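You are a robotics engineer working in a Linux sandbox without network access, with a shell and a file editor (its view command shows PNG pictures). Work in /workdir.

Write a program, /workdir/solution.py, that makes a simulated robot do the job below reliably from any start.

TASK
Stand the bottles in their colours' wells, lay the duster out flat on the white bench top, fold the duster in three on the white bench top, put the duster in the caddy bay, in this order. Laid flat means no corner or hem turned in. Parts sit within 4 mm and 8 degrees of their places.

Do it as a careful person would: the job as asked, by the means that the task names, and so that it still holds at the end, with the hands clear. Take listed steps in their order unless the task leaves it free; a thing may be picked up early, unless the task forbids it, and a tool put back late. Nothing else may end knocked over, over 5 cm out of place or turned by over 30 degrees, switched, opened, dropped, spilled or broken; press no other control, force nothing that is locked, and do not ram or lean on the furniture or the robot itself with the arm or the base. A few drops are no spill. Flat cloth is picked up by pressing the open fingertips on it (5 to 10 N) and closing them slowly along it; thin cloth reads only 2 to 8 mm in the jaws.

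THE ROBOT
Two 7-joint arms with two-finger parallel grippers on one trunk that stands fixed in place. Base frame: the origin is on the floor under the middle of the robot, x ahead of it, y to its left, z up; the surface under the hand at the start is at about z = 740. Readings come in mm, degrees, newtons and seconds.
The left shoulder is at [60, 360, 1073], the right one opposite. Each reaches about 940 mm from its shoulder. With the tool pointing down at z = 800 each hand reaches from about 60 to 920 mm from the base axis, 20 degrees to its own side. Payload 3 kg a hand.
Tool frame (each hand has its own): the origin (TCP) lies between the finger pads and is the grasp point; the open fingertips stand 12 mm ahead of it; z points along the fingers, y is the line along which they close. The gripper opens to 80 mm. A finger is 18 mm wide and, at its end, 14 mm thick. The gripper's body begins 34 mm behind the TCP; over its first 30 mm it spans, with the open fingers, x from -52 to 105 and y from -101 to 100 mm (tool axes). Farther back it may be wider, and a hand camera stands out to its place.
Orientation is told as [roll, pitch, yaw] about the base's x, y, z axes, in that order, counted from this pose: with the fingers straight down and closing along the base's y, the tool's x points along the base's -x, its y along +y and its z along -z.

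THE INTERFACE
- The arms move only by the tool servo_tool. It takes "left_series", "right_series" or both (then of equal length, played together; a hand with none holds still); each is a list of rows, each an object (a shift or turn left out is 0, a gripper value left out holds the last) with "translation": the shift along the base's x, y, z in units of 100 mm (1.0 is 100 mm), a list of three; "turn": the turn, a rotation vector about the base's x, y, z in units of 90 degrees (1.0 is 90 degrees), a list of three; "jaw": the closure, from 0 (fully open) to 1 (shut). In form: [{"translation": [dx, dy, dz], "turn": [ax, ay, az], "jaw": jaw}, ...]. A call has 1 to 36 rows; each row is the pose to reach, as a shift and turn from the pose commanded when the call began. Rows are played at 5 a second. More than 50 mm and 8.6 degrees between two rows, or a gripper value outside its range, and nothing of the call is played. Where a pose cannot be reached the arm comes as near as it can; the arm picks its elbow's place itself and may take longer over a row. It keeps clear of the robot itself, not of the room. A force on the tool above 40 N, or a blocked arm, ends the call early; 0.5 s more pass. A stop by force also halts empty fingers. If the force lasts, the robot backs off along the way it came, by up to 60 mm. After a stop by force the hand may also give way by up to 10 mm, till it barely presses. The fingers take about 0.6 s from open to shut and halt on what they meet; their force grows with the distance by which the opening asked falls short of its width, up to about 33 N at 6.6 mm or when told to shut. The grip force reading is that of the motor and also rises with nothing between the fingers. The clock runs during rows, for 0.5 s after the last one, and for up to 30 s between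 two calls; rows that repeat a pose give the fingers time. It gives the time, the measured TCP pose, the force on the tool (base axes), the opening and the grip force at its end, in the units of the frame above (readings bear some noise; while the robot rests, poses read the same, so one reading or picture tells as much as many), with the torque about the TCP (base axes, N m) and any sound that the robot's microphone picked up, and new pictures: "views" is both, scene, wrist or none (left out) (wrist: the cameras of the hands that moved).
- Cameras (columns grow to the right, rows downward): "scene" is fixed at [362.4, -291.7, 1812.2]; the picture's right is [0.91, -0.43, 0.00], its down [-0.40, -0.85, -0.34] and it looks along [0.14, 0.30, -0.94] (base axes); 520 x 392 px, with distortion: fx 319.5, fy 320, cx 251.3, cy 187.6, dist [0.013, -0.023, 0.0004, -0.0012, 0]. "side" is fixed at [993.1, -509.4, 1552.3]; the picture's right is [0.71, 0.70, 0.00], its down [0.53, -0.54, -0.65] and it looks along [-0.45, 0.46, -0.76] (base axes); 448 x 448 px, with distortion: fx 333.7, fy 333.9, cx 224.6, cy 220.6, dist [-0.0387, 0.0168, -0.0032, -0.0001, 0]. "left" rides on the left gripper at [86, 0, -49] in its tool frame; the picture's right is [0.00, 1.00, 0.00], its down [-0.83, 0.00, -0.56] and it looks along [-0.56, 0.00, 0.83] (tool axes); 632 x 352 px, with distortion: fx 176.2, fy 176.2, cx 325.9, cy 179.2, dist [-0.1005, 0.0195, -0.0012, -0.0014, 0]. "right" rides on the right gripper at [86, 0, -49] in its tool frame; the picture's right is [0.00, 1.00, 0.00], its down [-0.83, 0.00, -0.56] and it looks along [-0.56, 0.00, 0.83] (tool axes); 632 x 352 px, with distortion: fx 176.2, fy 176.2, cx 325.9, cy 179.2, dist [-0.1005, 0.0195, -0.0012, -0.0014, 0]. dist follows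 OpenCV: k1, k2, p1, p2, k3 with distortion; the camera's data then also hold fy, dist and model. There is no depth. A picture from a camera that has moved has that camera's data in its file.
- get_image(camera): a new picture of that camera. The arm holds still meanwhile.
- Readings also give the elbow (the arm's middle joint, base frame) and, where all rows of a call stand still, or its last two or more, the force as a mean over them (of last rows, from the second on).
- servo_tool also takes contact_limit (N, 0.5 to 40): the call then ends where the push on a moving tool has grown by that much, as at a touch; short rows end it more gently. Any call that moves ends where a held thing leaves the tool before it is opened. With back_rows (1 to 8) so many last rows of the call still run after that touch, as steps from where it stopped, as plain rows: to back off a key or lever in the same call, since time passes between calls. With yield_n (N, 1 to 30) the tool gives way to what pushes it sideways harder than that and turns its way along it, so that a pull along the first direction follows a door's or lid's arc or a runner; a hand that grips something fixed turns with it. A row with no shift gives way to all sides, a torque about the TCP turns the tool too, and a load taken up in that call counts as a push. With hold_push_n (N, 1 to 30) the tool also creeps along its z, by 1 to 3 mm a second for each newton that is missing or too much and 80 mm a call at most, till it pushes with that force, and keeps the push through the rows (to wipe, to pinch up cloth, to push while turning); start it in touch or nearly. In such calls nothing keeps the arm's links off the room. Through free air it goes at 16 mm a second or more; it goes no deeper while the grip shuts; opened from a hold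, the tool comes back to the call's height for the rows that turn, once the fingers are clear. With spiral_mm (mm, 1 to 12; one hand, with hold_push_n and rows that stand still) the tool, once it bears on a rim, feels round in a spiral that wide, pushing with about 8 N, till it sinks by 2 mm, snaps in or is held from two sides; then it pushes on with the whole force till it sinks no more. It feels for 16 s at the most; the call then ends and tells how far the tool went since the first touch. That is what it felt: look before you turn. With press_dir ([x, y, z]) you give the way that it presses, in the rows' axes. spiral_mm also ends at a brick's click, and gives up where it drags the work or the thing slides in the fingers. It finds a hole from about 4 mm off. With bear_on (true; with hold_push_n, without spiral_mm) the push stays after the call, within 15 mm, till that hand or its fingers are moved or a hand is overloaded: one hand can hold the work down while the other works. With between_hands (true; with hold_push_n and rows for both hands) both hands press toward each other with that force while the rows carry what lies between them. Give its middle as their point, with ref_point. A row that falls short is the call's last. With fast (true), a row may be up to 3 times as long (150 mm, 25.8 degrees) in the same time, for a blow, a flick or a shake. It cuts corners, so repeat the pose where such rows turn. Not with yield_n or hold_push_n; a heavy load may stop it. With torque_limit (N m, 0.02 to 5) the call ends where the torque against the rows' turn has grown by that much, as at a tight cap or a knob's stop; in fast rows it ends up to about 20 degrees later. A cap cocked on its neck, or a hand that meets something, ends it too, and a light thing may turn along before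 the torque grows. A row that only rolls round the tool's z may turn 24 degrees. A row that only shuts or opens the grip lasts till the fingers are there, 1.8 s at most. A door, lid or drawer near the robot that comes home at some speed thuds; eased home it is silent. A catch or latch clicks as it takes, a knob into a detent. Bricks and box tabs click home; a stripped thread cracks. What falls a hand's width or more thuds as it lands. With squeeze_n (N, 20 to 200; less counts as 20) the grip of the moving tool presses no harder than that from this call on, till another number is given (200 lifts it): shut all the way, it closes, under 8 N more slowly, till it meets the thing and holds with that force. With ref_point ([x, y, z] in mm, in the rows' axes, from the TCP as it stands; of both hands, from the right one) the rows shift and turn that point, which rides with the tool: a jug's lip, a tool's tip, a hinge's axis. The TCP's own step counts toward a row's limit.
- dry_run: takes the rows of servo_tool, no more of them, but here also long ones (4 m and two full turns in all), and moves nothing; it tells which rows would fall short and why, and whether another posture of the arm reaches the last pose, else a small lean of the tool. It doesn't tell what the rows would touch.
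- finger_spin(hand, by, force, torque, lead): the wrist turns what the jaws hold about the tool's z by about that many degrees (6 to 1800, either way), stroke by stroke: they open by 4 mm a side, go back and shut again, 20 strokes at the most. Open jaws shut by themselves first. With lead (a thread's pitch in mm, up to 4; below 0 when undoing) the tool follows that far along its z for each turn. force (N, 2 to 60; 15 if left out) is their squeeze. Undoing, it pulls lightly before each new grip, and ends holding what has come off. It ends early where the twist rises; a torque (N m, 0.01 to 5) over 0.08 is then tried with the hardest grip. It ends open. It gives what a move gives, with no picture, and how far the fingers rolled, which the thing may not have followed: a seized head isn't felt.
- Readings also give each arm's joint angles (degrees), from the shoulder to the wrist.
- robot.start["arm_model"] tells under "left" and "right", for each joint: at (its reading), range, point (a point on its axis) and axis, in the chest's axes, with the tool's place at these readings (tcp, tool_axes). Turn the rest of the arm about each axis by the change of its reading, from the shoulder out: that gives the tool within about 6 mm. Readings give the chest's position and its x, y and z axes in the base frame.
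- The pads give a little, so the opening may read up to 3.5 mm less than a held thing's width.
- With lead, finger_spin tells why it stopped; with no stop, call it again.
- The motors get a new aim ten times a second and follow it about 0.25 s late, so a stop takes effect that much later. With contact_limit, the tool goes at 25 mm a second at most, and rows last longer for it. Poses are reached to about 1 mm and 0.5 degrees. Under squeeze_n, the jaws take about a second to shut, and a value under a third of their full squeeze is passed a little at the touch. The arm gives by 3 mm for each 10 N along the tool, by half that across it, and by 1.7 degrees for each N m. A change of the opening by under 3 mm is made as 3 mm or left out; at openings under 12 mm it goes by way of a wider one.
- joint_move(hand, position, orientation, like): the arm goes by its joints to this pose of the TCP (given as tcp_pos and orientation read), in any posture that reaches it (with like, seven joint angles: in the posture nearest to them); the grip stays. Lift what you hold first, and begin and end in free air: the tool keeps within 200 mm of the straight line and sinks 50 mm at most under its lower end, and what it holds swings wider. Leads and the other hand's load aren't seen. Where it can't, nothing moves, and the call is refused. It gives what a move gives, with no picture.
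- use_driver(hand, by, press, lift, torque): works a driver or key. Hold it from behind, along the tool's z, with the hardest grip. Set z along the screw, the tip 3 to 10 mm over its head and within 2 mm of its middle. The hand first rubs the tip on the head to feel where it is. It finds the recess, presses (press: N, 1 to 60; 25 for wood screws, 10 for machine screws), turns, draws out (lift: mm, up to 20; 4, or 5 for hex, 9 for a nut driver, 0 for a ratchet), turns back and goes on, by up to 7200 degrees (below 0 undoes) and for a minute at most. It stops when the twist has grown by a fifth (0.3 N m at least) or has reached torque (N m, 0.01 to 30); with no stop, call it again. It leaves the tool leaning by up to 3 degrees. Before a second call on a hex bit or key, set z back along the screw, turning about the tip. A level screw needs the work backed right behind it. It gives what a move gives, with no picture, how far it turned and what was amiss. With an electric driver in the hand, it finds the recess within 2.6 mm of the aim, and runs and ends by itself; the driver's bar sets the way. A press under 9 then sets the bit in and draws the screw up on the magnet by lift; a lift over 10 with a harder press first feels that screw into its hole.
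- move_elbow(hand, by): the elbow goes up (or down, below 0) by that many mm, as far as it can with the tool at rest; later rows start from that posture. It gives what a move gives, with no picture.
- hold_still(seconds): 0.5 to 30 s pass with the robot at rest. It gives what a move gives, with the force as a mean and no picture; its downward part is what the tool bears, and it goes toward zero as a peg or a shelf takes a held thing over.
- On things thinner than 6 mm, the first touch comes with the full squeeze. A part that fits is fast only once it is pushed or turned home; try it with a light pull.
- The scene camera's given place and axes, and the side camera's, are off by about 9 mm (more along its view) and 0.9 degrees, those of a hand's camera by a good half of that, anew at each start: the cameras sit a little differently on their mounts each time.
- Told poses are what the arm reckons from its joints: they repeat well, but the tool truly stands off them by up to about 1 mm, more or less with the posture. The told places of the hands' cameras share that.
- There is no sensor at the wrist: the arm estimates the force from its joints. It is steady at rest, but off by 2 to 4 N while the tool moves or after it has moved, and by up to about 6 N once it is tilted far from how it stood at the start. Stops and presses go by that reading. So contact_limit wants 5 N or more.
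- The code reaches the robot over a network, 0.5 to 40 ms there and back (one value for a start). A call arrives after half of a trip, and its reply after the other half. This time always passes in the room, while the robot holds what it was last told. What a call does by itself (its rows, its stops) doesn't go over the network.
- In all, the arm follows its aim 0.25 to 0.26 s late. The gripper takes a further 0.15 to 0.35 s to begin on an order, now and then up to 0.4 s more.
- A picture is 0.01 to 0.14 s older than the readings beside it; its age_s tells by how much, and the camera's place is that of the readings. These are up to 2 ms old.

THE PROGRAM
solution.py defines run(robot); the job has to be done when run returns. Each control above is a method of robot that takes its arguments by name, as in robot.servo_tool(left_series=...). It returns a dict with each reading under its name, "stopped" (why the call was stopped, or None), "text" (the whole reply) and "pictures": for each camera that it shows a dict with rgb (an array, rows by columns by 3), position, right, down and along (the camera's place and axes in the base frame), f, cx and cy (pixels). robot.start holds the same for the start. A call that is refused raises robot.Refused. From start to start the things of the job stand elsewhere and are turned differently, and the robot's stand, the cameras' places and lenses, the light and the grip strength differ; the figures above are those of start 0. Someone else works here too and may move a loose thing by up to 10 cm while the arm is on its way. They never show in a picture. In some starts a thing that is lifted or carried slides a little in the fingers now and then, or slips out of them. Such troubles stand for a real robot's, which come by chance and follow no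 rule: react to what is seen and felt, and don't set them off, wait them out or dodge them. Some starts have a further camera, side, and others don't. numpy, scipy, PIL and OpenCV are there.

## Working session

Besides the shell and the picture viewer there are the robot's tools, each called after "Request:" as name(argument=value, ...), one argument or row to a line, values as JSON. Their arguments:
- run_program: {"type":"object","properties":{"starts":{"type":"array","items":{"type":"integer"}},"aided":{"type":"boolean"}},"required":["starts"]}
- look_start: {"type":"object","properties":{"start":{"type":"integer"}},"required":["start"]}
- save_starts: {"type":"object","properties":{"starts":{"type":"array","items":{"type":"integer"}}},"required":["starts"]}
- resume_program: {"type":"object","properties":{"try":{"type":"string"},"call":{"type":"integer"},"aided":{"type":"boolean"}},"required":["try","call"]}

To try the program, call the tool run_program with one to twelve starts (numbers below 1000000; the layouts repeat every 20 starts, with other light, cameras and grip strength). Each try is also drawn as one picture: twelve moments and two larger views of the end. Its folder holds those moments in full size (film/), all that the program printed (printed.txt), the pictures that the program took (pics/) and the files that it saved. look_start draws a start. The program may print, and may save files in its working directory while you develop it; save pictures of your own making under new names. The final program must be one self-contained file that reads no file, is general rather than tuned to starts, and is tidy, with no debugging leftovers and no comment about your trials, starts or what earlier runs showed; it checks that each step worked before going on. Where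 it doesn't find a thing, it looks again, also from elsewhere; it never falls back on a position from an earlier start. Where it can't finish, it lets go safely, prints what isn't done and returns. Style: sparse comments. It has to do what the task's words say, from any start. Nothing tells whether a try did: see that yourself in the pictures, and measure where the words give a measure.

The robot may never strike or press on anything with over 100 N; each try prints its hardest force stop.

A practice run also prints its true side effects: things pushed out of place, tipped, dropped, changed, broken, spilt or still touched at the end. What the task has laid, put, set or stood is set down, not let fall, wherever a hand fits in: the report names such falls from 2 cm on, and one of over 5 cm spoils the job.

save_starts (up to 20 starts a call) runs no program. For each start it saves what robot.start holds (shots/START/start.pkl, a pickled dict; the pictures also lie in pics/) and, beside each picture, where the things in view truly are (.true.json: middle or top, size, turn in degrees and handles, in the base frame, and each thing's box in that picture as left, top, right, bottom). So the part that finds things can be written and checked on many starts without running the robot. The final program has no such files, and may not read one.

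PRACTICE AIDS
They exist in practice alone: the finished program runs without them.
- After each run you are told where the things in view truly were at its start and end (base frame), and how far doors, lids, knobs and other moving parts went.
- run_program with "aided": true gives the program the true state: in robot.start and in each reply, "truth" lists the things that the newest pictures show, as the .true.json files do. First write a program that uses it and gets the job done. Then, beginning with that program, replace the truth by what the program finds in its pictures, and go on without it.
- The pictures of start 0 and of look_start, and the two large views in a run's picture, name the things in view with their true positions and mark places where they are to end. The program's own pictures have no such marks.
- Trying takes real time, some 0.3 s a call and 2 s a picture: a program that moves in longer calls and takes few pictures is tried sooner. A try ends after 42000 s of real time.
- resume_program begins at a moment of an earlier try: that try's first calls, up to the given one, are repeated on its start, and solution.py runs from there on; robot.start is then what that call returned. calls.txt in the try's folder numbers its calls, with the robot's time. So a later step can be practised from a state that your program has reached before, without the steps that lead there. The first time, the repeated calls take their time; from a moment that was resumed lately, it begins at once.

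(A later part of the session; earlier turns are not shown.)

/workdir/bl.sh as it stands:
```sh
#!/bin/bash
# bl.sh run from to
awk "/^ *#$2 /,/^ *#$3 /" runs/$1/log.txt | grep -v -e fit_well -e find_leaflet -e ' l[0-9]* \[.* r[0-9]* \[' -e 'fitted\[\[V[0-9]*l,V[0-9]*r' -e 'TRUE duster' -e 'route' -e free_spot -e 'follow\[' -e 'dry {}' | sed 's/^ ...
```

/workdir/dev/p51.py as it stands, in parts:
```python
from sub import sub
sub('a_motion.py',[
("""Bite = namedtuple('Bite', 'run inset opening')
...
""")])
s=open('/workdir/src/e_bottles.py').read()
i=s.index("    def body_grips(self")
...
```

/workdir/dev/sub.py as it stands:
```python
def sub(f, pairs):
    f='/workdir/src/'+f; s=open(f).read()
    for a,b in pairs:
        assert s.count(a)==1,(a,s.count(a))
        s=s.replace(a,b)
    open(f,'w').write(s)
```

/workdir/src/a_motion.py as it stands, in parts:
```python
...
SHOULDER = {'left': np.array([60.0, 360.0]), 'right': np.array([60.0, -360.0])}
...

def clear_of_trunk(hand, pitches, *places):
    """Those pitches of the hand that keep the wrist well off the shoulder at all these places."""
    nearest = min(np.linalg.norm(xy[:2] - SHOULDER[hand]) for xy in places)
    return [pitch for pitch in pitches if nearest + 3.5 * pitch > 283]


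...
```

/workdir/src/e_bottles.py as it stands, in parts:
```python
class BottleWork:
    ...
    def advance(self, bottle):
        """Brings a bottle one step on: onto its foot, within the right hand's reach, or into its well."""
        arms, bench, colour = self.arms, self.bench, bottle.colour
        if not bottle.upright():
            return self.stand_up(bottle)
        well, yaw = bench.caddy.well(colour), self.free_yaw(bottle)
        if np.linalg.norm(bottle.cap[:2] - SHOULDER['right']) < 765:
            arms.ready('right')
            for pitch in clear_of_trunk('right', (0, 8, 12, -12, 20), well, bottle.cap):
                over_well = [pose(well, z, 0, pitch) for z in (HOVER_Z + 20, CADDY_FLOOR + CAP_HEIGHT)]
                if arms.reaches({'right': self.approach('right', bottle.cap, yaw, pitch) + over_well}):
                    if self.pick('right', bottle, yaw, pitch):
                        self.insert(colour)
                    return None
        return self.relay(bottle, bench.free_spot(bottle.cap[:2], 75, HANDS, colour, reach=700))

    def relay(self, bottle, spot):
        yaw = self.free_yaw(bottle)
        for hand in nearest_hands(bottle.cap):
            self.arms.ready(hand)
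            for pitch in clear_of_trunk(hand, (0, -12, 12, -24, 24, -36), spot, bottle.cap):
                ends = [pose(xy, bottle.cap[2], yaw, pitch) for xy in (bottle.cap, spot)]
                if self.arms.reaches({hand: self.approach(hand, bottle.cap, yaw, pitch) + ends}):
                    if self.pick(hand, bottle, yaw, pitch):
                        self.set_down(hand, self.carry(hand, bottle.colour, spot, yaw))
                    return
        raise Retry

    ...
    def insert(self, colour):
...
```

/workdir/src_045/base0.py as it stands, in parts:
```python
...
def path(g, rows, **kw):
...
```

Request:
run_program(
  starts=[100,101,102,103,104,105,106,107,108,109,110,111],
  aided=true,
)

```text
start 100: the program ran to its end; ended at 475 s after 196 calls; force stops 0; side effects: none; picture: runs/049_start100/film.png
truly, at the start (base frame, mm): glass cleaner bottle middle [425.0, 234.0, 818.0], turned 104.0 degrees; bath cleaner bottle middle [735.0, 175.0, 818.0], turned -13.0 degrees; wood polish bottle middle [765.0, 369.0, 818.0], turned 138.0 degrees; air freshener bottle middle [607.0, 210.0, 818.0], turned 55.0 degrees; duster middle [498.0, 61.0, 756.0], its own corners [[530.0, 73.0, 742.0], [598.0, -12.0, 742.0], [473.0, -46.0, 751.0], [394.0, 107.0, 746.0]], 44% lying open; white bench top top [745.0, -100.0, 740.0], turned -90.0 degrees; caddy bay top [575.0, -363.0, 744.0], turned -90.0 degrees; address label middle [535.0, 875.0, 815.0], turned -90.0 degrees; label feeder middle [561.0, 875.0, 777.0], turned -90.0 degrees; caddy middle [575.0, -400.0, 767.0], turned -90.0 degrees; red tape gun middle [579.0, 1014.0, 769.0], turned 2.0 degrees
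truly, at the end (base frame, mm): glass cleaner bottle middle [690.0, -474.0, 822.0], turned 101.0 degrees; bath cleaner bottle middle [613.0, -473.0, 822.0], turned -10.0 degrees; wood polish bottle middle [536.0, -475.0, 822.0], turned 135.0 degrees; air freshener bottle middle [459.0, -474.0, 822.0], turned 56.0 degrees; duster middle [574.0, -364.0, 751.0], its own corners [[720.0, -362.0, 759.0], [696.0, -398.0, 760.0], [437.0, -384.0, 756.0], [457.0, -327.0, 766.0]], 36% lying open; white bench top top [745.0, -100.0, 740.0], turned -90.0 degrees; caddy bay top [575.0, -363.0, 744.0], turned -90.0 degrees; caddy middle [575.0, -400.0, 767.0], turned -90.0 degrees
seated 100 [548.   0.]; L102 216x187 o=0.47/0.44 c3 k215 b0 z50; FLIP <-72> L117 264x249 o=0.82/0.8 c4 k56 b1 z33; SAME <-1> L130 271x248 o=0.99/0.98 c4 k0 b1 z18; SMOOTH L147 273x249 o=1.00/0.99 c4 k0 b0 z13; FOLD <2> L160 280x164 o=0.66/0.65 c4 k267 b0 z27; flap 76 FOLD <1> L171 293x94 o=0.38/0.37 c4 k535 b0 z27; flap 57 STOW L175 293x94 o=0.38/0.37 c4 k536 b0 z27; BAY [-4.  3.] [-7.  1.] 285x95 a4 0.36; BAY [4. 2.] [-1. -1.] 284x95 a180 0.36; real 725

start 101: the program ran to its end; ended at 499 s after 213 calls; force stops 0; side effects: none; picture: runs/049_start101/film.png
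truly, at the start (base frame, mm): glass cleaner bottle middle [575.0, 196.0, 818.0], turned 151.0 degrees; bath cleaner bottle middle [477.0, 352.0, 818.0], turned 158.0 degrees; wood polish bottle middle [572.0, 358.0, 818.0], turned 162.0 degrees; air freshener bottle middle [667.0, 337.0, 818.0], turned 178.0 degrees; duster middle [403.0, 172.0, 755.0], its own corners [[428.0, 177.0, 742.0], [496.0, 93.0, 742.0], [377.0, 68.0, 742.0], [307.0, 194.0, 745.0]], 44% lying open; white bench top top [645.0, 0.0, 740.0], turned -90.0 degrees; caddy bay top [475.0, -263.0, 744.0], turned -90.0 degrees; caddy middle [475.0, -300.0, 767.0], turned -90.0 degrees
truly, at the end (base frame, mm): glass cleaner bottle middle [590.0, -374.0, 822.0], turned 152.0 degrees; bath cleaner bottle middle [513.0, -373.0, 822.0], turned 154.0 degrees; wood polish bottle middle [436.0, -373.0, 822.0], turned 162.0 degrees; air freshener bottle middle [358.0, -373.0, 822.0], turned 177.0 degrees; duster middle [473.0, -262.0, 752.0], its own corners [[607.0, -224.0, 764.0], [600.0, -285.0, 757.0], [344.0, -268.0, 755.0], [372.0, -240.0, 789.0]], 35% lying open; white bench top top [645.0, 0.0, 740.0], turned -90.0 degrees; caddy bay top [475.0, -263.0, 744.0], turned -90.0 degrees; caddy middle [475.0, -300.0, 767.0], turned -90.0 degrees
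seated 100 [480. 100.]; L102 205x182 o=0.46/0.44 c3 k283 b0 z48; FLIP DRAG L117 268x209 o=0.70/0.68 c4 k255 b1 z36; FLIP <-94> L132 275x225 o=0.89/0.88 c4 k269 b1 z29; SAME <1> L145 274x247 o=1.00/0.99 c4 k29 b0 z17; SMOOTH L162 273x249 o=1.01/1.0 c4 k0 b0 z11; FOLD <-0> L175 279x175 o=0.70/0.7 c4 k266 b0 z29; flap 64 FOLD <4> L186 289x89 o=0.36/0.35 c4 k531 b0 z38; flap 68 STOW L190 289x89 o=0.36/0.35 c4 k530 b0 z38; BAY [-6.  7.] [-11.   6.] 264x97 a3 0.36; BAY [2. 1.] [-2. -0.] 268x97 a179 0.35; real 743

start 102: the program ran to its end; ended at 758 s after 297 calls; force stops 0; side effects: none; picture: runs/049_start102/film.png
truly, at the start (base frame, mm): glass cleaner bottle middle [462.0, 288.0, 818.0], turned -7.0 degrees; bath cleaner bottle middle [542.0, 171.0, 818.0], turned -104.0 degrees; wood polish bottle middle [417.0, 384.0, 818.0], turned 104.0 degrees; air freshener bottle middle [557.0, 301.0, 818.0], turned -166.0 degrees; duster middle [400.0, 155.0, 755.0], its own corners [[434.0, 161.0, 742.0], [492.0, 69.0, 742.0], [352.0, 41.0, 750.0], [299.0, 214.0, 749.0]], 48% lying open; white bench top top [595.0, -50.0, 740.0], turned -90.0 degrees; caddy bay top [425.0, -313.0, 744.0], turned -90.0 degrees; caddy leaflet middle [729.0, 11.0, 873.0], turned -87.0 degrees; caddy middle [425.0, -350.0, 767.0], turned -90.0 degrees
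truly, at the end (base frame, mm): glass cleaner bottle middle [540.0, -424.0, 822.0], turned -9.0 degrees; bath cleaner bottle middle [463.0, -423.0, 822.0], turned -101.0 degrees; wood polish bottle middle [385.0, -424.0, 822.0], turned 100.0 degrees; air freshener bottle middle [308.0, -424.0, 822.0], turned -168.0 degrees; duster middle [426.0, -312.0, 754.0], its own corners [[549.0, -268.0, 753.0], [317.0, -264.0, 760.0], [323.0, -322.0, 757.0], [533.0, -327.0, 760.0]], 34% lying open; white bench top top [595.0, -50.0, 740.0], turned -90.0 degrees; caddy bay top [425.0, -312.0, 744.0], turned -90.0 degrees; caddy middle [425.0, -350.0, 767.0], turned -90.0 degrees
seated 90 [408.  48.]; L92 207x204 o=0.49/0.48 c3 k278 b1 z50; FLIP <-79> L108 274x227 o=0.90/0.91 c4 k262 b0 z20; SAME <-1> L121 274x244 o=0.98/0.99 c4 k0 b0 z21; SMOOTH L139 273x246 o=0.99/0.98 c4 k0 b0 z17; SAME SAME <4> L154 277x221 o=0.89/0.88 c4 k313 b0 z14; FLIP <-91> L170 269x249 o=0.97/0.95 c4 k0 b0 z27; SMOOTH L189 275x248 o=1.00/0.97 c4 k0 b0 z21; SAME SAME <5> L203 266x249 o=0.98/0.97 c4 k0 b0 z25; SMOOTH L221 268x249 o=0.96/0.95 c4 k0 b0 z17; SMOOTH L238 271x250 o=0.99/0.98 c4 k0 b0 z19; FOLD <2> L252 259x181 o=0.67/0.66 c4 k239 b0 z21; flap 77 FOLD <2> L263 268x87 o=0.33/0.32 c4 k250 b0 z29; flap 79 STOW L267 268x86 o=0.33/0.32 c4 k248 b0 z29; BAY [-3. -9.] [ -7. -10.] 235x102 a172 0.33; BAY [-6. -7.] [-6. -8.] 244x101 a176 0.33; BAY [2. 1.] [2. 0.] 245x102 a180 0.34; real 1219

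start 103: the program ran to its end; ended at 515 s after 221 calls; force stops 0; side effects: none; picture: runs/049_start103/film.png
truly, at the start (base frame, mm): glass cleaner bottle middle [556.0, 366.0, 818.0], turned 119.0 degrees; bath cleaner bottle middle [463.0, 292.0, 818.0], turned 82.0 degrees; wood polish bottle middle [276.0, 349.0, 818.0], turned 154.0 degrees; air freshener bottle middle [640.0, 155.0, 818.0], turned -7.0 degrees; duster middle [385.0, 106.0, 755.0], its own corners [[400.0, 152.0, 742.0], [493.0, 65.0, 742.0], [396.0, -5.0, 759.0], [280.0, 101.0, 750.0]], 41% lying open; white bench top top [595.0, -100.0, 740.0], turned -90.0 degrees; caddy bay top [425.0, -363.0, 744.0], turned -90.0 degrees; caddy leaflet middle [768.0, -122.0, 873.0], turned -101.0 degrees; caddy middle [425.0, -400.0, 767.0], turned -90.0 degrees
truly, at the end (base frame, mm): glass cleaner bottle middle [540.0, -474.0, 822.0], turned 117.0 degrees; bath cleaner bottle middle [463.0, -473.0, 822.0], turned 83.0 degrees; wood polish bottle middle [386.0, -474.0, 822.0], turned 154.0 degrees; air freshener bottle middle [309.0, -474.0, 822.0], turned -7.0 degrees; duster middle [426.0, -362.0, 752.0], its own corners [[564.0, -344.0, 765.0], [556.0, -395.0, 755.0], [296.0, -381.0, 761.0], [309.0, -322.0, 775.0]], 35% lying open; white bench top top [595.0, -100.0, 740.0], turned -90.0 degrees; caddy bay top [425.0, -363.0, 744.0], turned -90.0 degrees; caddy middle [425.0, -400.0, 767.0], turned -90.0 degrees
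seated 110 [452.   8.]; L112 199x186 o=0.43/0.41 c3 k234 b1 z47; FLIP DRAG L125 264x210 o=0.65/0.64 c4 k225 b0 z46; FLIP <-86> L140 275x222 o=0.88/0.85 c4 k263 b0 z29; SAME <-1> L153 273x244 o=0.98/0.98 c4 k0 b0 z16; SMOOTH L169 275x249 o=1.00/1.0 c4 k0 b0 z11; FOLD <4> L183 277x163 o=0.66/0.66 c4 k261 b0 z20; flap 71 FOLD <6> L195 287x87 o=0.36/0.36 c4 k534 b0 z25; flap 66 STOW L199 287x87 o=0.36/0.36 c4 k531 b0 z25; BAY [-4.  9.] [-6.  8.] 273x91 a5 0.35; BAY [4. 1.] [2. 0.] 273x89 a180 0.35; real 737

start 104: the program ran to its end; ended at 609 s after 267 calls; force stops 0; side effects: none; picture: runs/049_start104/film.png
truly, at the start (base frame, mm): glass cleaner bottle middle [560.0, 253.0, 818.0], turned 144.0 degrees; bath cleaner bottle middle [679.0, 150.0, 818.0], turned -29.0 degrees; wood polish bottle middle [772.0, 218.0, 818.0], turned 73.0 degrees; air freshener bottle middle [655.0, 430.0, 818.0], turned 36.0 degrees; duster middle [534.0, 66.0, 754.0], its own corners [[572.0, 70.0, 742.0], [622.0, -21.0, 742.0], [483.0, -46.0, 744.0], [437.0, 151.0, 742.0]], 49% lying open; white bench top top [745.0, -100.0, 740.0], turned -90.0 degrees; caddy bay top [575.0, -363.0, 744.0], turned -90.0 degrees; caddy middle [575.0, -400.0, 767.0], turned -90.0 degrees; caddy leaflet middle [923.0, -42.0, 873.0], turned -89.0 degrees
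truly, at the end (base frame, mm): glass cleaner bottle middle [691.0, -474.0, 822.0], turned 143.0 degrees; bath cleaner bottle middle [613.0, -474.0, 822.0], turned -26.0 degrees; wood polish bottle middle [538.0, -474.0, 822.0], turned 73.0 degrees; air freshener bottle middle [459.0, -474.0, 822.0], turned 78.0 degrees; duster middle [573.0, -363.0, 751.0], its own corners [[703.0, -397.0, 752.0], [712.0, -365.0, 769.0], [459.0, -323.0, 778.0], [446.0, -374.0, 753.0]], 36% lying open; white bench top top [745.0, -100.0, 740.0], turned -90.0 degrees; caddy bay top [575.0, -362.0, 744.0], turned -90.0 degrees; caddy middle [575.0, -400.0, 767.0], turned -90.0 degrees
SLIP@98 !shift@98 seated 153 [548.   0.]; L155 217x210 o=0.50/0.49 c3 k44 b0 z47; FLIP <12> L168 252x219 o=0.77/0.75 c4 k277 b0 z24; SAME SAME SAME <8> L186 264x255 o=0.93/0.91 c4 k157 b0 z26; FLIP <78> L200 270x250 o=0.98/0.97 c4 k0 b0 z20; SMOOTH L216 270x250 o=0.99/0.98 c4 k0 b0 z19; FOLD <-2> L230 274x163 o=0.66/0.65 c4 k257 b0 z19; flap 73 FOLD <-2> L242 284x91 o=0.37/0.37 c4 k502 b0 z24; flap 60 STOW L246 285x90 o=0.37/0.37 c4 k470 b0 z24; BAY [-3. -7.] [-8. -6.] 276x96 a3 0.36; BAY [ 2. -1.] [-2.  1.] 275x98 a1 0.36; real 869

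start 105: the program ran to its end; ended at 1322 s after 544 calls; force stops 0; side effects: none; picture: runs/049_start105/film.png
truly, at the start (base frame, mm): glass cleaner bottle middle [846.0, 174.0, 818.0], turned 12.0 degrees; bath cleaner bottle middle [736.0, 193.0, 818.0], turned -5.0 degrees; wood polish bottle middle [820.0, 306.0, 818.0], turned 50.0 degrees; air freshener bottle middle [554.0, 375.0, 818.0], turned 136.0 degrees; duster middle [498.0, 157.0, 755.0], its own corners [[524.0, 152.0, 742.0], [591.0, 76.0, 742.0], [441.0, 40.0, 742.0], [390.0, 212.0, 748.0]], 46% lying open; white bench top top [745.0, -50.0, 740.0], turned -90.0 degrees; caddy bay top [575.0, -313.0, 744.0], turned -90.0 degrees; caddy middle [575.0, -350.0, 767.0], turned -90.0 degrees
truly, at the end (base frame, mm): glass cleaner bottle middle [691.0, -425.0, 822.0], turned 12.0 degrees; bath cleaner bottle middle [614.0, -424.0, 822.0], turned -8.0 degrees; wood polish bottle middle [537.0, -423.0, 822.0], turned -34.0 degrees; air freshener bottle middle [459.0, -424.0, 822.0], turned 140.0 degrees; duster middle [576.0, -312.0, 753.0], its own corners [[707.0, -298.0, 769.0], [710.0, -321.0, 765.0], [450.0, -341.0, 765.0], [455.0, -298.0, 762.0]], 35% lying open; white bench top top [745.0, -50.0, 740.0], turned -90.0 degrees; caddy bay top [575.0, -313.0, 744.0], turned -90.0 degrees; caddy middle [575.0, -350.0, 767.0], turned -90.0 degrees
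!shift@73 SLIP@116 !shift@116 seated 183 [544.  52.]; L185 207x201 o=0.47/0.46 c3 k270 b0 z50; FLIP DRAG L200 266x220 o=0.71/0.69 c3 k300 b0 z38; FLIP <78> L213 278x223 o=0.90/0.87 c4 k264 b0 z26; SAME <0> L227 274x246 o=1.00/0.98 c4 k54 b0 z18; SMOOTH L245 273x249 o=1.01/1.0 c4 k0 b0 z11; FOLD <2> L258 278x166 o=0.68/0.67 c4 k262 b0 z24; flap 67 FOLD <3> L269 284x90 o=0.36/0.35 c4 k526 b0 z31; flap 67 STOW L273 285x90 o=0.37/0.35 c4 k521 b0 z31; BAY [1. 6.] [-2.  5.] 255x98 a6 0.32; BAY [1. 5.] [-2.  3.] 258x102 a4 0.32; !centre@294 L295 276x107 o=0.35/0.32 c5 k470 b0 z37; !advance@295 L296 276x106 o=0.35/0.32 c5 k498 b0 z37; SAME DRAG DRAG DRAG HANG L308 289x95 o=0.34/0.33 c4 k462 b2 z41; FLIP <3> L322 277x119 o=0.38/0.36 c4 k257 b1 z39; FLIP <15> L336 268x158 o=0.50/0.49 c4 k251 b0 z43; FLIP <0> L350 280x165 o=0.50/0.48 c4 k517 b0 z38; FLIP DRAG L362 269x172 o=0.50/0.49 c4 k502 b0 z39; FLIP FLIP <-32> L378 287x216 o=0.78/0.77 c5 k135 b1 z27; FLIP <6> L392 277x222 o=0.88/0.86 c4 k242 b1 z27; SAME <-0> L405 276x243 o=0.98/0.95 c3 k0 b0 z17; SAME <4> L418 272x245 o=0.97/0.97 c3 k43 b0 z17; FLIP DRAG L433 272x246 o=0.97/0.94 c3 k49 b0 z18; SAME <-2> L446 269x242 o=0.96/0.97 c4 k0 b1 z17; SMOOTH L462 281x242 o=0.94/0.93 c4 k0 b1 z16; SMOOTH L477 271x249 o=1.00/0.97 c4 k0 b1 z16; SMOOTH L492 271x249 o=1.00/0.98 c4 k0 b0 z16; FOLD <1> L507 281x163 o=0.67/0.66 c4 k267 b0 z24; flap 73 FOLD <-1> L518 287x88 o=0.36/0.34 c4 k522 b0 z32; flap 59 STOW L522 288x88 o=0.36/0.34 c4 k524 b0 z32; BAY [-8. 21.] [-9. 19.] 267x88 a6 0.33; BAY [1. 4.] [1. 1.] 269x98 a4 0.35; real 2066

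start 106: the program ran to its end; ended at 483 s after 198 calls; force stops 0; side effects: none; picture: runs/049_start106/film.png
truly, at the start (base frame, mm): glass cleaner bottle middle [374.0, 302.0, 818.0], turned -76.0 degrees; bath cleaner bottle middle [570.0, 158.0, 818.0], turned -136.0 degrees; wood polish bottle middle [755.0, 327.0, 818.0], turned -61.0 degrees; air freshener bottle middle [491.0, 305.0, 818.0], turned -178.0 degrees; duster middle [395.0, 160.0, 757.0], its own corners [[417.0, 168.0, 742.0], [485.0, 80.0, 742.0], [358.0, 66.0, 743.0], [295.0, 215.0, 748.0]], 43% lying open; white bench top top [645.0, -50.0, 740.0], turned -90.0 degrees; caddy bay top [475.0, -313.0, 744.0], turned -90.0 degrees; caddy middle [475.0, -350.0, 767.0], turned -90.0 degrees; caddy leaflet middle [871.0, 15.0, 873.0], turned -84.0 degrees
truly, at the end (base frame, mm): glass cleaner bottle middle [590.0, -424.0, 822.0], turned -78.0 degrees; bath cleaner bottle middle [512.0, -423.0, 822.0], turned -135.0 degrees; wood polish bottle middle [436.0, -424.0, 822.0], turned -63.0 degrees; air freshener bottle middle [358.0, -423.0, 822.0], turned -173.0 degrees; duster middle [475.0, -314.0, 753.0], its own corners [[344.0, -326.0, 759.0], [353.0, -269.0, 769.0], [612.0, -290.0, 763.0], [599.0, -334.0, 768.0]], 32% lying open; white bench top top [645.0, -50.0, 740.0], turned -90.0 degrees; caddy bay top [475.0, -313.0, 744.0], turned -90.0 degrees; caddy middle [475.0, -350.0, 767.0], turned -90.0 degrees
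seated 87 [480.  52.]; L89 204x176 o=0.44/0.43 c3 k251 b0 z55; FLIP DRAG L104 266x220 o=0.71/0.7 c4 k242 b0 z40; FLIP <80> L117 277x222 o=0.88/0.87 c4 k260 b0 z27; SAME <0> L131 273x245 o=0.99/0.98 c4 k0 b0 z16; SMOOTH L147 272x248 o=1.00/1.0 c4 k0 b0 z9; FOLD <-0> L160 276x161 o=0.66/0.66 c4 k258 b0 z22; flap 75 FOLD <-2> L171 293x78 o=0.31/0.31 c4 k272 b1 z32; flap 66 STOW L175 293x78 o=0.31/0.31 c4 k264 b1 z32; BAY [-9.  6.] [-11.   2.] 270x86 a2 0.31; BAY [3. 2.] [-1. -1.] 272x84 a178 0.32; real 772

start 107: the program ran to its end; ended at 497 s after 209 calls; force stops 0; side effects: none; picture: runs/049_start107/film.png
truly, at the start (base frame, mm): glass cleaner bottle middle [438.0, 410.0, 818.0], turned -13.0 degrees; bath cleaner bottle middle [643.0, 189.0, 818.0], turned -6.0 degrees; wood polish bottle middle [559.0, 279.0, 818.0], turned 169.0 degrees; air freshener bottle middle [523.0, 370.0, 818.0], turned 148.0 degrees; duster middle [409.0, 160.0, 755.0], its own corners [[436.0, 164.0, 742.0], [506.0, 81.0, 742.0], [346.0, 51.0, 742.0], [302.0, 247.0, 742.0]], 49% lying open; white bench top top [645.0, 0.0, 740.0], turned -90.0 degrees; caddy bay top [475.0, -263.0, 744.0], turned -90.0 degrees; caddy middle [475.0, -300.0, 767.0], turned -90.0 degrees; caddy leaflet middle [847.0, 65.0, 873.0], turned -102.0 degrees
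truly, at the end (base frame, mm): glass cleaner bottle middle [592.0, -374.0, 822.0], turned -12.0 degrees; bath cleaner bottle middle [514.0, -373.0, 822.0], turned -8.0 degrees; wood polish bottle middle [437.0, -373.0, 822.0], turned 170.0 degrees; air freshener bottle middle [360.0, -375.0, 822.0], turned 151.0 degrees; duster middle [473.0, -260.0, 754.0], its own corners [[598.0, -230.0, 754.0], [601.0, -273.0, 748.0], [350.0, -283.0, 753.0], [370.0, -233.0, 786.0]], 33% lying open; white bench top top [645.0, 0.0, 740.0], turned -90.0 degrees; caddy bay top [475.0, -263.0, 744.0], turned -90.0 degrees; caddy middle [475.0, -300.0, 767.0], turned -90.0 degrees
seated 110 [480. 100.]; L112 218x206 o=0.49/0.49 c4 k133 b1 z46; FLIP <-80> L128 272x227 o=0.90/0.91 c4 k256 b0 z19; SAME <-1> L141 272x246 o=0.98/0.98 c4 k0 b0 z20; SMOOTH L158 275x250 o=1.01/1.0 c4 k0 b0 z12; FOLD <5> L172 276x175 o=0.69/0.69 c4 k255 b0 z18; flap 68 FOLD <5> L183 285x93 o=0.38/0.38 c4 k412 b0 z27; flap 67 STOW L187 285x92 o=0.38/0.38 c4 k521 b0 z27; BAY [1. 6.] [-2.  6.] 264x87 a0 0.32; BAY [2. 3.] [-2.  3.] 267x88 a178 0.33; real 731

start 108: the program ran to its end; ended at 886 s after 362 calls; force stops 0; side effects: none; picture: runs/049_start108/film.png
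truly, at the start (base frame, mm): glass cleaner bottle middle [546.0, 293.0, 818.0], turned -12.0 degrees; bath cleaner bottle middle [801.0, 349.0, 818.0], turned -156.0 degrees; wood polish bottle middle [567.0, 383.0, 818.0], turned 20.0 degrees; air freshener bottle middle [678.0, 252.0, 818.0], turned 51.0 degrees; duster middle [573.0, 108.0, 755.0], its own corners [[589.0, 142.0, 742.0], [671.0, 48.0, 742.0], [567.0, -18.0, 742.0], [459.0, 121.0, 748.0]], 44% lying open; white bench top top [795.0, -100.0, 740.0], turned -90.0 degrees; caddy bay top [625.0, -363.0, 744.0], turned -90.0 degrees; caddy middle [625.0, -400.0, 767.0], turned -90.0 degrees
truly, at the end (base frame, mm): glass cleaner bottle middle [740.0, -473.0, 822.0], turned -12.0 degrees; bath cleaner bottle middle [663.0, -474.0, 822.0], turned -156.0 degrees; wood polish bottle middle [587.0, -475.0, 822.0], turned 20.0 degrees; air freshener bottle middle [509.0, -473.0, 822.0], turned 51.0 degrees; duster middle [627.0, -365.0, 752.0], its own corners [[753.0, -380.0, 749.0], [517.0, -390.0, 760.0], [516.0, -312.0, 766.0], [749.0, -326.0, 769.0]], 36% lying open; white bench top top [795.0, -100.0, 740.0], turned -90.0 degrees; caddy bay top [625.0, -363.0, 744.0], turned -90.0 degrees; caddy middle [625.0, -400.0, 767.0], turned -90.0 degrees
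seated 111 [592.   4.]; L113 198x198 o=0.45/0.44 c3 k264 b0 z48; FLIP DRAG L128 253x214 o=0.65/0.63 c4 k243 b0 z45; FLIP FLIP <-6> L144 253x229 o=0.81/0.8 c4 k339 b1 z22; SAME SAME SAME <8> L161 266x252 o=0.93/0.92 c4 k143 b0 z26; SMOOTH L178 270x247 o=0.92/0.91 c4 k106 b0 z18; FLIP <-11> L191 263x251 o=0.91/0.89 c4 k177 b0 z23; SAME <1> L205 266x249 o=0.98/0.98 c4 k0 b0 z16; SMOOTH L224 269x252 o=1.00/1.0 c4 k0 b0 z14; FOLD <1> L238 262x180 o=0.65/0.64 c4 k161 b0 z31; flap 11 !advance@238 L239 264x178 o=0.65/0.64 c4 k241 b1 z31; SAME <3> L252 264x250 o=0.97/0.97 c4 k76 b0 z17; SMOOTH L270 269x249 o=0.96/0.96 c4 k14 b1 z10; FLIP FLIP <5> L285 271x250 o=0.96/0.94 c4 k0 b1 z25; SMOOTH L303 272x252 o=1.00/0.98 c4 k0 b0 z18; FOLD <-4> L316 255x186 o=0.68/0.67 c4 k239 b0 z19; flap 77 FOLD <-4> L328 266x95 o=0.35/0.33 c4 k444 b0 z33; flap 74 STOW L332 265x95 o=0.35/0.33 c4 k438 b0 z33; BAY [-21.  -5.] [-22.  -9.] 253x103 a173 0.35; BAY [ 1. -2.] [ 0. -5.] 250x103 a177 0.35; BAY [2. 1.] [ 2. -3.] 252x102 a180 0.36; real 1400

start 109: the program ran to its end; ended at 490 s after 193 calls; force stops 0; side effects: none; picture: runs/049_start109/film.png
truly, at the start (base frame, mm): glass cleaner bottle middle [586.0, -53.0, 818.0], turned -8.0 degrees; bath cleaner bottle middle [655.0, 85.0, 818.0], turned -100.0 degrees; wood polish bottle middle [423.0, 304.0, 818.0], turned 22.0 degrees; air freshener bottle middle [597.0, 226.0, 818.0], turned -107.0 degrees; duster middle [386.0, 21.0, 756.0], its own corners [[416.0, 23.0, 745.0], [482.0, -56.0, 742.0], [348.0, -88.0, 742.0], [286.0, 74.0, 748.0]], 45% lying open; white bench top top [645.0, -150.0, 740.0], turned -90.0 degrees; caddy bay top [475.0, -413.0, 744.0], turned -90.0 degrees; caddy middle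 [475.0, -450.0, 767.0], turned -90.0 degrees; caddy leaflet middle [846.0, -229.0, 873.0], turned -90.0 degrees
truly, at the end (base frame, mm): glass cleaner bottle middle [589.0, -524.0, 822.0], turned -8.0 degrees; bath cleaner bottle middle [512.0, -523.0, 822.0], turned -100.0 degrees; wood polish bottle middle [436.0, -523.0, 822.0], turned 23.0 degrees; air freshener bottle middle [358.0, -524.0, 822.0], turned -108.0 degrees; duster middle [474.0, -411.0, 753.0], its own corners [[612.0, -389.0, 762.0], [604.0, -434.0, 757.0], [345.0, -435.0, 752.0], [362.0, -368.0, 773.0]], 35% lying open; white bench top top [645.0, -150.0, 740.0], turned -90.0 degrees; caddy bay top [475.0, -413.0, 744.0], turned -90.0 degrees; caddy middle [475.0, -450.0, 767.0], turned -90.0 degrees
seated 77 [480.   0.]; L79 220x187 o=0.47/0.45 c3 k237 b0 z50; FLIP <-77> L95 274x226 o=0.90/0.91 c4 k262 b1 z21; SAME <-2> L109 272x245 o=0.98/0.97 c4 k0 b1 z19; SMOOTH L127 279x246 o=0.97/0.96 c4 k0 b0 z13; SMOOTH L143 274x249 o=0.99/0.99 c4 k0 b0 z13; FOLD <3> L156 278x173 o=0.68/0.68 c4 k244 b0 z27; flap 68 FOLD <5> L168 292x90 o=0.36/0.35 c4 k376 b2 z27; flap 70 STOW L172 291x90 o=0.36/0.35 c4 k354 b2 z27; BAY [-3.  7.] [-6.  7.] 276x91 a180 0.34; BAY [3. 2.] [-1.  1.] 276x92 a180 0.35; real 762

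start 110: the program ran to its end; ended at 512 s after 205 calls; force stops 0; side effects: none; picture: runs/049_start110/film.png
truly, at the start (base frame, mm): glass cleaner bottle middle [549.0, 233.0, 818.0], turned -3.0 degrees; bath cleaner bottle middle [698.0, -36.0, 818.0], turned 138.0 degrees; wood polish bottle middle [590.0, 145.0, 818.0], turned -68.0 degrees; air freshener bottle middle [676.0, 134.0, 818.0], turned -109.0 degrees; duster middle [468.0, 105.0, 755.0], its own corners [[498.0, 113.0, 742.0], [571.0, 31.0, 742.0], [429.0, -8.0, 742.0], [361.0, 152.0, 747.0]], 46% lying open; white bench top top [695.0, -150.0, 740.0], turned -90.0 degrees; caddy bay top [525.0, -413.0, 744.0], turned -90.0 degrees; caddy middle [525.0, -450.0, 767.0], turned -90.0 degrees
truly, at the end (base frame, mm): glass cleaner bottle middle [641.0, -525.0, 822.0], turned -9.0 degrees; bath cleaner bottle middle [564.0, -523.0, 822.0], turned 135.0 degrees; wood polish bottle middle [488.0, -524.0, 822.0], turned -64.0 degrees; air freshener bottle middle [409.0, -525.0, 822.0], turned -109.0 degrees; duster middle [526.0, -413.0, 753.0], its own corners [[653.0, -384.0, 761.0], [655.0, -434.0, 759.0], [401.0, -433.0, 753.0], [423.0, -372.0, 782.0]], 33% lying open; white bench top top [695.0, -150.0, 740.0], turned -90.0 degrees; caddy bay top [525.0, -413.0, 744.0], turned -90.0 degrees; caddy middle [525.0, -450.0, 767.0], turned -90.0 degrees
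seated 88 [496.   0.]; L90 219x197 o=0.49/0.46 c3 k243 b1 z47; FLIP <-74> L107 274x229 o=0.91/0.9 c4 k258 b1 z23; SAME <-1> L120 273x245 o=0.99/0.97 c4 k0 b0 z19; SMOOTH L138 279x248 o=0.98/0.97 c4 k0 b0 z13; SMOOTH L155 276x250 o=1.01/1.0 c4 k0 b0 z12; FOLD <3> L168 279x174 o=0.69/0.68 c4 k265 b0 z21; flap 68 FOLD <3> L180 289x88 o=0.37/0.36 c4 k450 b1 z27; flap 69 STOW L184 288x88 o=0.36/0.36 c4 k449 b1 z27; BAY [2. 1.] [-1.  0.] 267x89 a175 0.33; BAY [3. 1.] [ 0. -0.] 266x88 a178 0.33; real 790

start 111: the program ran to its end; ended at 559 s after 225 calls; force stops 0; side effects: none; picture: runs/049_start111/film.png
truly, at the start (base frame, mm): glass cleaner bottle middle [327.0, 363.0, 818.0], turned -76.0 degrees; bath cleaner bottle middle [502.0, 230.0, 818.0], turned 71.0 degrees; wood polish bottle middle [530.0, 332.0, 818.0], turned -161.0 degrees; air freshener bottle middle [447.0, 352.0, 818.0], turned -42.0 degrees; duster middle [334.0, 175.0, 754.0], its own corners [[361.0, 176.0, 742.0], [434.0, 99.0, 742.0], [267.0, 57.0, 742.0], [236.0, 226.0, 749.0]], 48% lying open; white bench top top [595.0, 0.0, 740.0], turned -90.0 degrees; caddy bay top [425.0, -263.0, 744.0], turned -90.0 degrees; caddy middle [425.0, -300.0, 767.0], turned -90.0 degrees; caddy leaflet middle [757.0, -30.0, 873.0], turned -102.0 degrees
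truly, at the end (base frame, mm): glass cleaner bottle middle [542.0, -373.0, 822.0], turned -74.0 degrees; bath cleaner bottle middle [463.0, -374.0, 822.0], turned 72.0 degrees; wood polish bottle middle [387.0, -373.0, 822.0], turned -161.0 degrees; air freshener bottle middle [310.0, -373.0, 822.0], turned -40.0 degrees; duster middle [427.0, -264.0, 752.0], its own corners [[553.0, -291.0, 756.0], [312.0, -295.0, 762.0], [321.0, -231.0, 780.0], [548.0, -220.0, 762.0]], 35% lying open; white bench top top [595.0, 0.0, 740.0], turned -90.0 degrees; caddy bay top [425.0, -263.0, 744.0], turned -90.0 degrees; caddy middle [425.0, -300.0, 767.0], turned -90.0 degrees
seated 99 [440.  96.]; L101 218x200 o=0.50/0.48 c3 k216 b0 z47; FLIP <-76> L116 266x255 o=0.96/0.95 c4 k46 b1 z28; SMOOTH L135 273x250 o=0.97/0.95 c4 k51 b0 z23; SAME <-90> L150 269x249 o=1.00/0.99 c4 k0 b0 z22; SMOOTH L166 277x250 o=1.01/1.0 c4 k0 b0 z15; FOLD <-3> L181 260x183 o=0.69/0.68 c4 k247 b0 z20; flap 75 FOLD <-2> L192 264x92 o=0.35/0.33 c4 k483 b0 z28; flap 74 STOW L196 264x92 o=0.35/0.33 c4 k478 b0 z28; BAY [-17.  -1.] [-18.  -2.] 252x98 a175 0.35; BAY [-0.  2.] [-1. -0.] 252x97 a178 0.35; BAY [3. 0.] [ 2. -1.] 250x98 a180 0.35; real 813
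```

```bash
cd /workdir; cp -r src src_049; ./bl.sh 049_start105 56 125 | grep -v -e '^fitted' -e '^in_hand\[' -e '^carry ->' -e '^can_swing\[' | cut -c1-170 | head -64
```

```text
pick[right,<green [463 -183.6 871 ] ax[0 0] q=0.00>,0,0]
#57 r6 [463.8 -182.7 928.1][0 0 0] F[0 1 0] w=63.8 q3=18 
TRUE air freshener bottle [466, -185, 818] 0 
find_bottle[[V57r],blue,<<run_path>.Grid object at 0x7f5af9bd2e7] -> None
#58 r1 [465.7 -185.4 913.5][0 0 0] F[-2 0 0] w=63.8 q3=18 
#59 r10 [465.8 -183.9 871 ][0 0 0] F[0 -1 0] w=63.8 q3=18 
#60 r1 [465.6 -183.9 871.1][0 0 0] F[0 -1 0] w=29.0 q3=18 
pick -> True
insert[green]
carry[right,green,[459 -339.5],0]
#61 r10 [458.9 -340 951.1][0 0 0] F[0 1 -4] w=29.0 q3=6 
TRUE air freshener bottle [459, -341, 898] 0 
in_hand -> <green [459.5 -340.6 951.5] ax[0 0] q=0.91>
#62 r4 [460 -423.4 950.8][0 0 0] F[-1 0 -2] w=29.0 q3=-1 
#63 r30 [459 -424.2 875.1][0 0 0] F[0 1 -2] w=28.8 q3=-2 stopped in row 28 (right hand):  changed by as much as was asked
#64 r1 [459.2 -423 874.9][0 0 0] F[0 0 -1] w=53.8 q3=-2 
#65 r4 [458.6 -422.9 938.2][0 0 0] F[0 0 -1] w=53.8 q3=-2 
#66None {'taken': ''}
TRUE air freshener bottle [459, -424, 822] 0 
advance[<blue [844.5 179.3 871 ] ax[0 0] q=0.69>]
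relay[<blue [844.5 179.3 871 ] ax[0 0] q=0.69>,[644 24]]
#67 r5 [429.9 -440.7 1080.1][0 0 0] F[-1 0 -1] w=53.8 q3=-3 
pick[left,<blue [844.5 179.3 871 ] ax[0 0] q=0.69>,0,0]
#69 l16 [844 179.3 927.6][0 0 0] F[-1 0 0] w=64.2 q3=-6 
#70 l1 [843.7 174.5 914.6][0 0 0] F[0 0 1] w=64.2 q3=-4 
#71 l10 [845.2 173.9 871.1][0 0 0] F[0 0 1] w=64.2 q3=-2 
#72 l1 [845.2 174 871.1][0 0 0] F[0 0 1] w=28.5 q3=-2 
pick -> True
carry[left,blue,[644 24],0]
#73 l10 [845.2 174 871.1][0 0 0] F[0 0 1] w=28.5 q3=-2 {'left hand out of reach, approached as far as the arm can': 'row 1 (row 1: the arm is stretched; short by 16.0 mm 
!! Retry in shift:994 call 73
let_go[]
#75 l36 [845.2 174 871.1][0 0 0] F[-1 0 1] w=28.5 q3=-2 stopped in row 3 (left hand):  changed by as much as was asked
#76 l1 [845.2 174 871.1][0 0 0] F[0 0 1] w=54.6 q3=-2 
#77 l4 [843 174.2 937.8][0 0 0] F[0 0 0] w=54.6 q3=-2 
survey[]
#78 l15 [843 174.1 937.7][0 0 0] F[0 0 0] w=54.6 q3=-2 {'left hand out of reach, approached as far as the arm can': 'row 1 (row 1: the arm is stretched; short by 31.0 mm 
#79 l6 [746 197 1030.5][0 0 0] F[1 -1 1] w=54.6 q3=1 
#80 
follow -> True
find_bottle[[V82l..],yellow] -> <yellow [819.5 310.2 871 ] ax[0 0] q=0.75>
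find_bottle[[V82l..],blue] -> <blue [845.7 176.5 871 ] ax[0 0] q=0.75>
advance[<blue [845.7 176.5 871 ] ax[0 0] q=0.75>]
relay[<blue [845.7 176.5 871 ] ax[0 0] q=0.75>,[644 24]]
#86 r6 [429.8 -439.7 1080.3][0 0 0] F[1 0 -1] w=79.8 q3=-1 
pick[left,<blue [845.7 176.5 871 ] ax[0 0] q=0.75>,0,0]
#88 l10 [844.8 177.6 927.8][0 0 0] F[-1 -1 1] w=64.0 q3=-15 
#89 l1 [844.8 177.5 928.1][0 0 0] F[0 0 0] w=64.0 q3=-15 {'left hand out of reach, approached as far as the arm can': 'row 1 (row 1: the arm is stretched; short by 15.0 m
#90 l13 [845.3 173.7 871.2][0 0 0] F[0 -1 2] w=64.0 q3=-13 
#91 l1 [845.8 173.4 872.5][0 0 0] F[0 0 2] w=27.2 q3=-12 
pick -> True
carry[left,blue,[644 24],0]
#92 l10 [643.7 24.2 885.6][0 0 0] F[1 1 -3] w=27.2 q3=-10 
TRUE glass cleaner bottle [643, 25, 831] 1 
in_hand -> <blue [643.7 24.9 883.5] ax[0 0] q=0.90>
set_down[left,<blue [643.7 24.9 883.5] ax[0 0] q=0.90>]
#93 l1 [643.8 24.4 880 ][0 0 0] F[0 1 -1] w=27.2 q3=-10 
#94 l12 [644.1 24.5 872.7][0 0 0] F[-1 0 -1] w=27.2 q3=-10 stopped in row 9 (left hand):  changed by as much as was asked
#95 l1 [644.2 24.4 872.9][0 0 0] F[0 0 1] w=54.2 q3=-10 
#96 l4 [643.2 24.3 937.7][0 0 0] F[0 -2 2] w=54.2 q3=-10 
advance[<blue [643.7 24.9 871 ] ax[0 0] q=0.00>]
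#97 l14 [430 460.2 1079.5][0 0 0] F[1 -1 0] w=54.2 q3=-30 
pick[right,<blue [643.7 24.9 871 ] ax[0 0] q=0.00>,0,0]
#99 r16 [643.1 24.9 927.8][0 0 0] F[-1 -1 -1] w=63.8 q3=19 
```

```bash
cd /workdir; python - <<'E'
import sys; sys.path.insert(0,'dev')
from sub import sub
sub('a_motion.py',[("""def clear_of_trunk(hand, pitches, *places):
    \"\"\"Those pitches of the hand that keep the wrist well off the shoulder at all these places.\"\"\"
    nearest = min(np.linalg.norm(xy[:2] - SHOULDER[hand]) for xy in places)
    return [pitch for pitch in pitches if nearest + 3.5 * pitch > 283]
""","""def easy_pitches(hand, pitches, *places):
    \"\"\"Those pitches of the hand at which the arm is neither cramped nor stretched at any of these places.\"\"\"
    radii = [np.linalg.norm(xy[:2] - SHOULDER[hand]) for xy in places]
    return [pitch for pitch in pitches if all(283 < radius + 3.5 * pitch < 790 for radius in radii)]
""")])
sub('e_bottles.py',[("clear_of_trunk('right'","easy_pitches('right'"),("clear_of_trunk(hand","easy_pitches(hand")])
E
./build.sh debug run_all
```

```text
1732 solution.py
```

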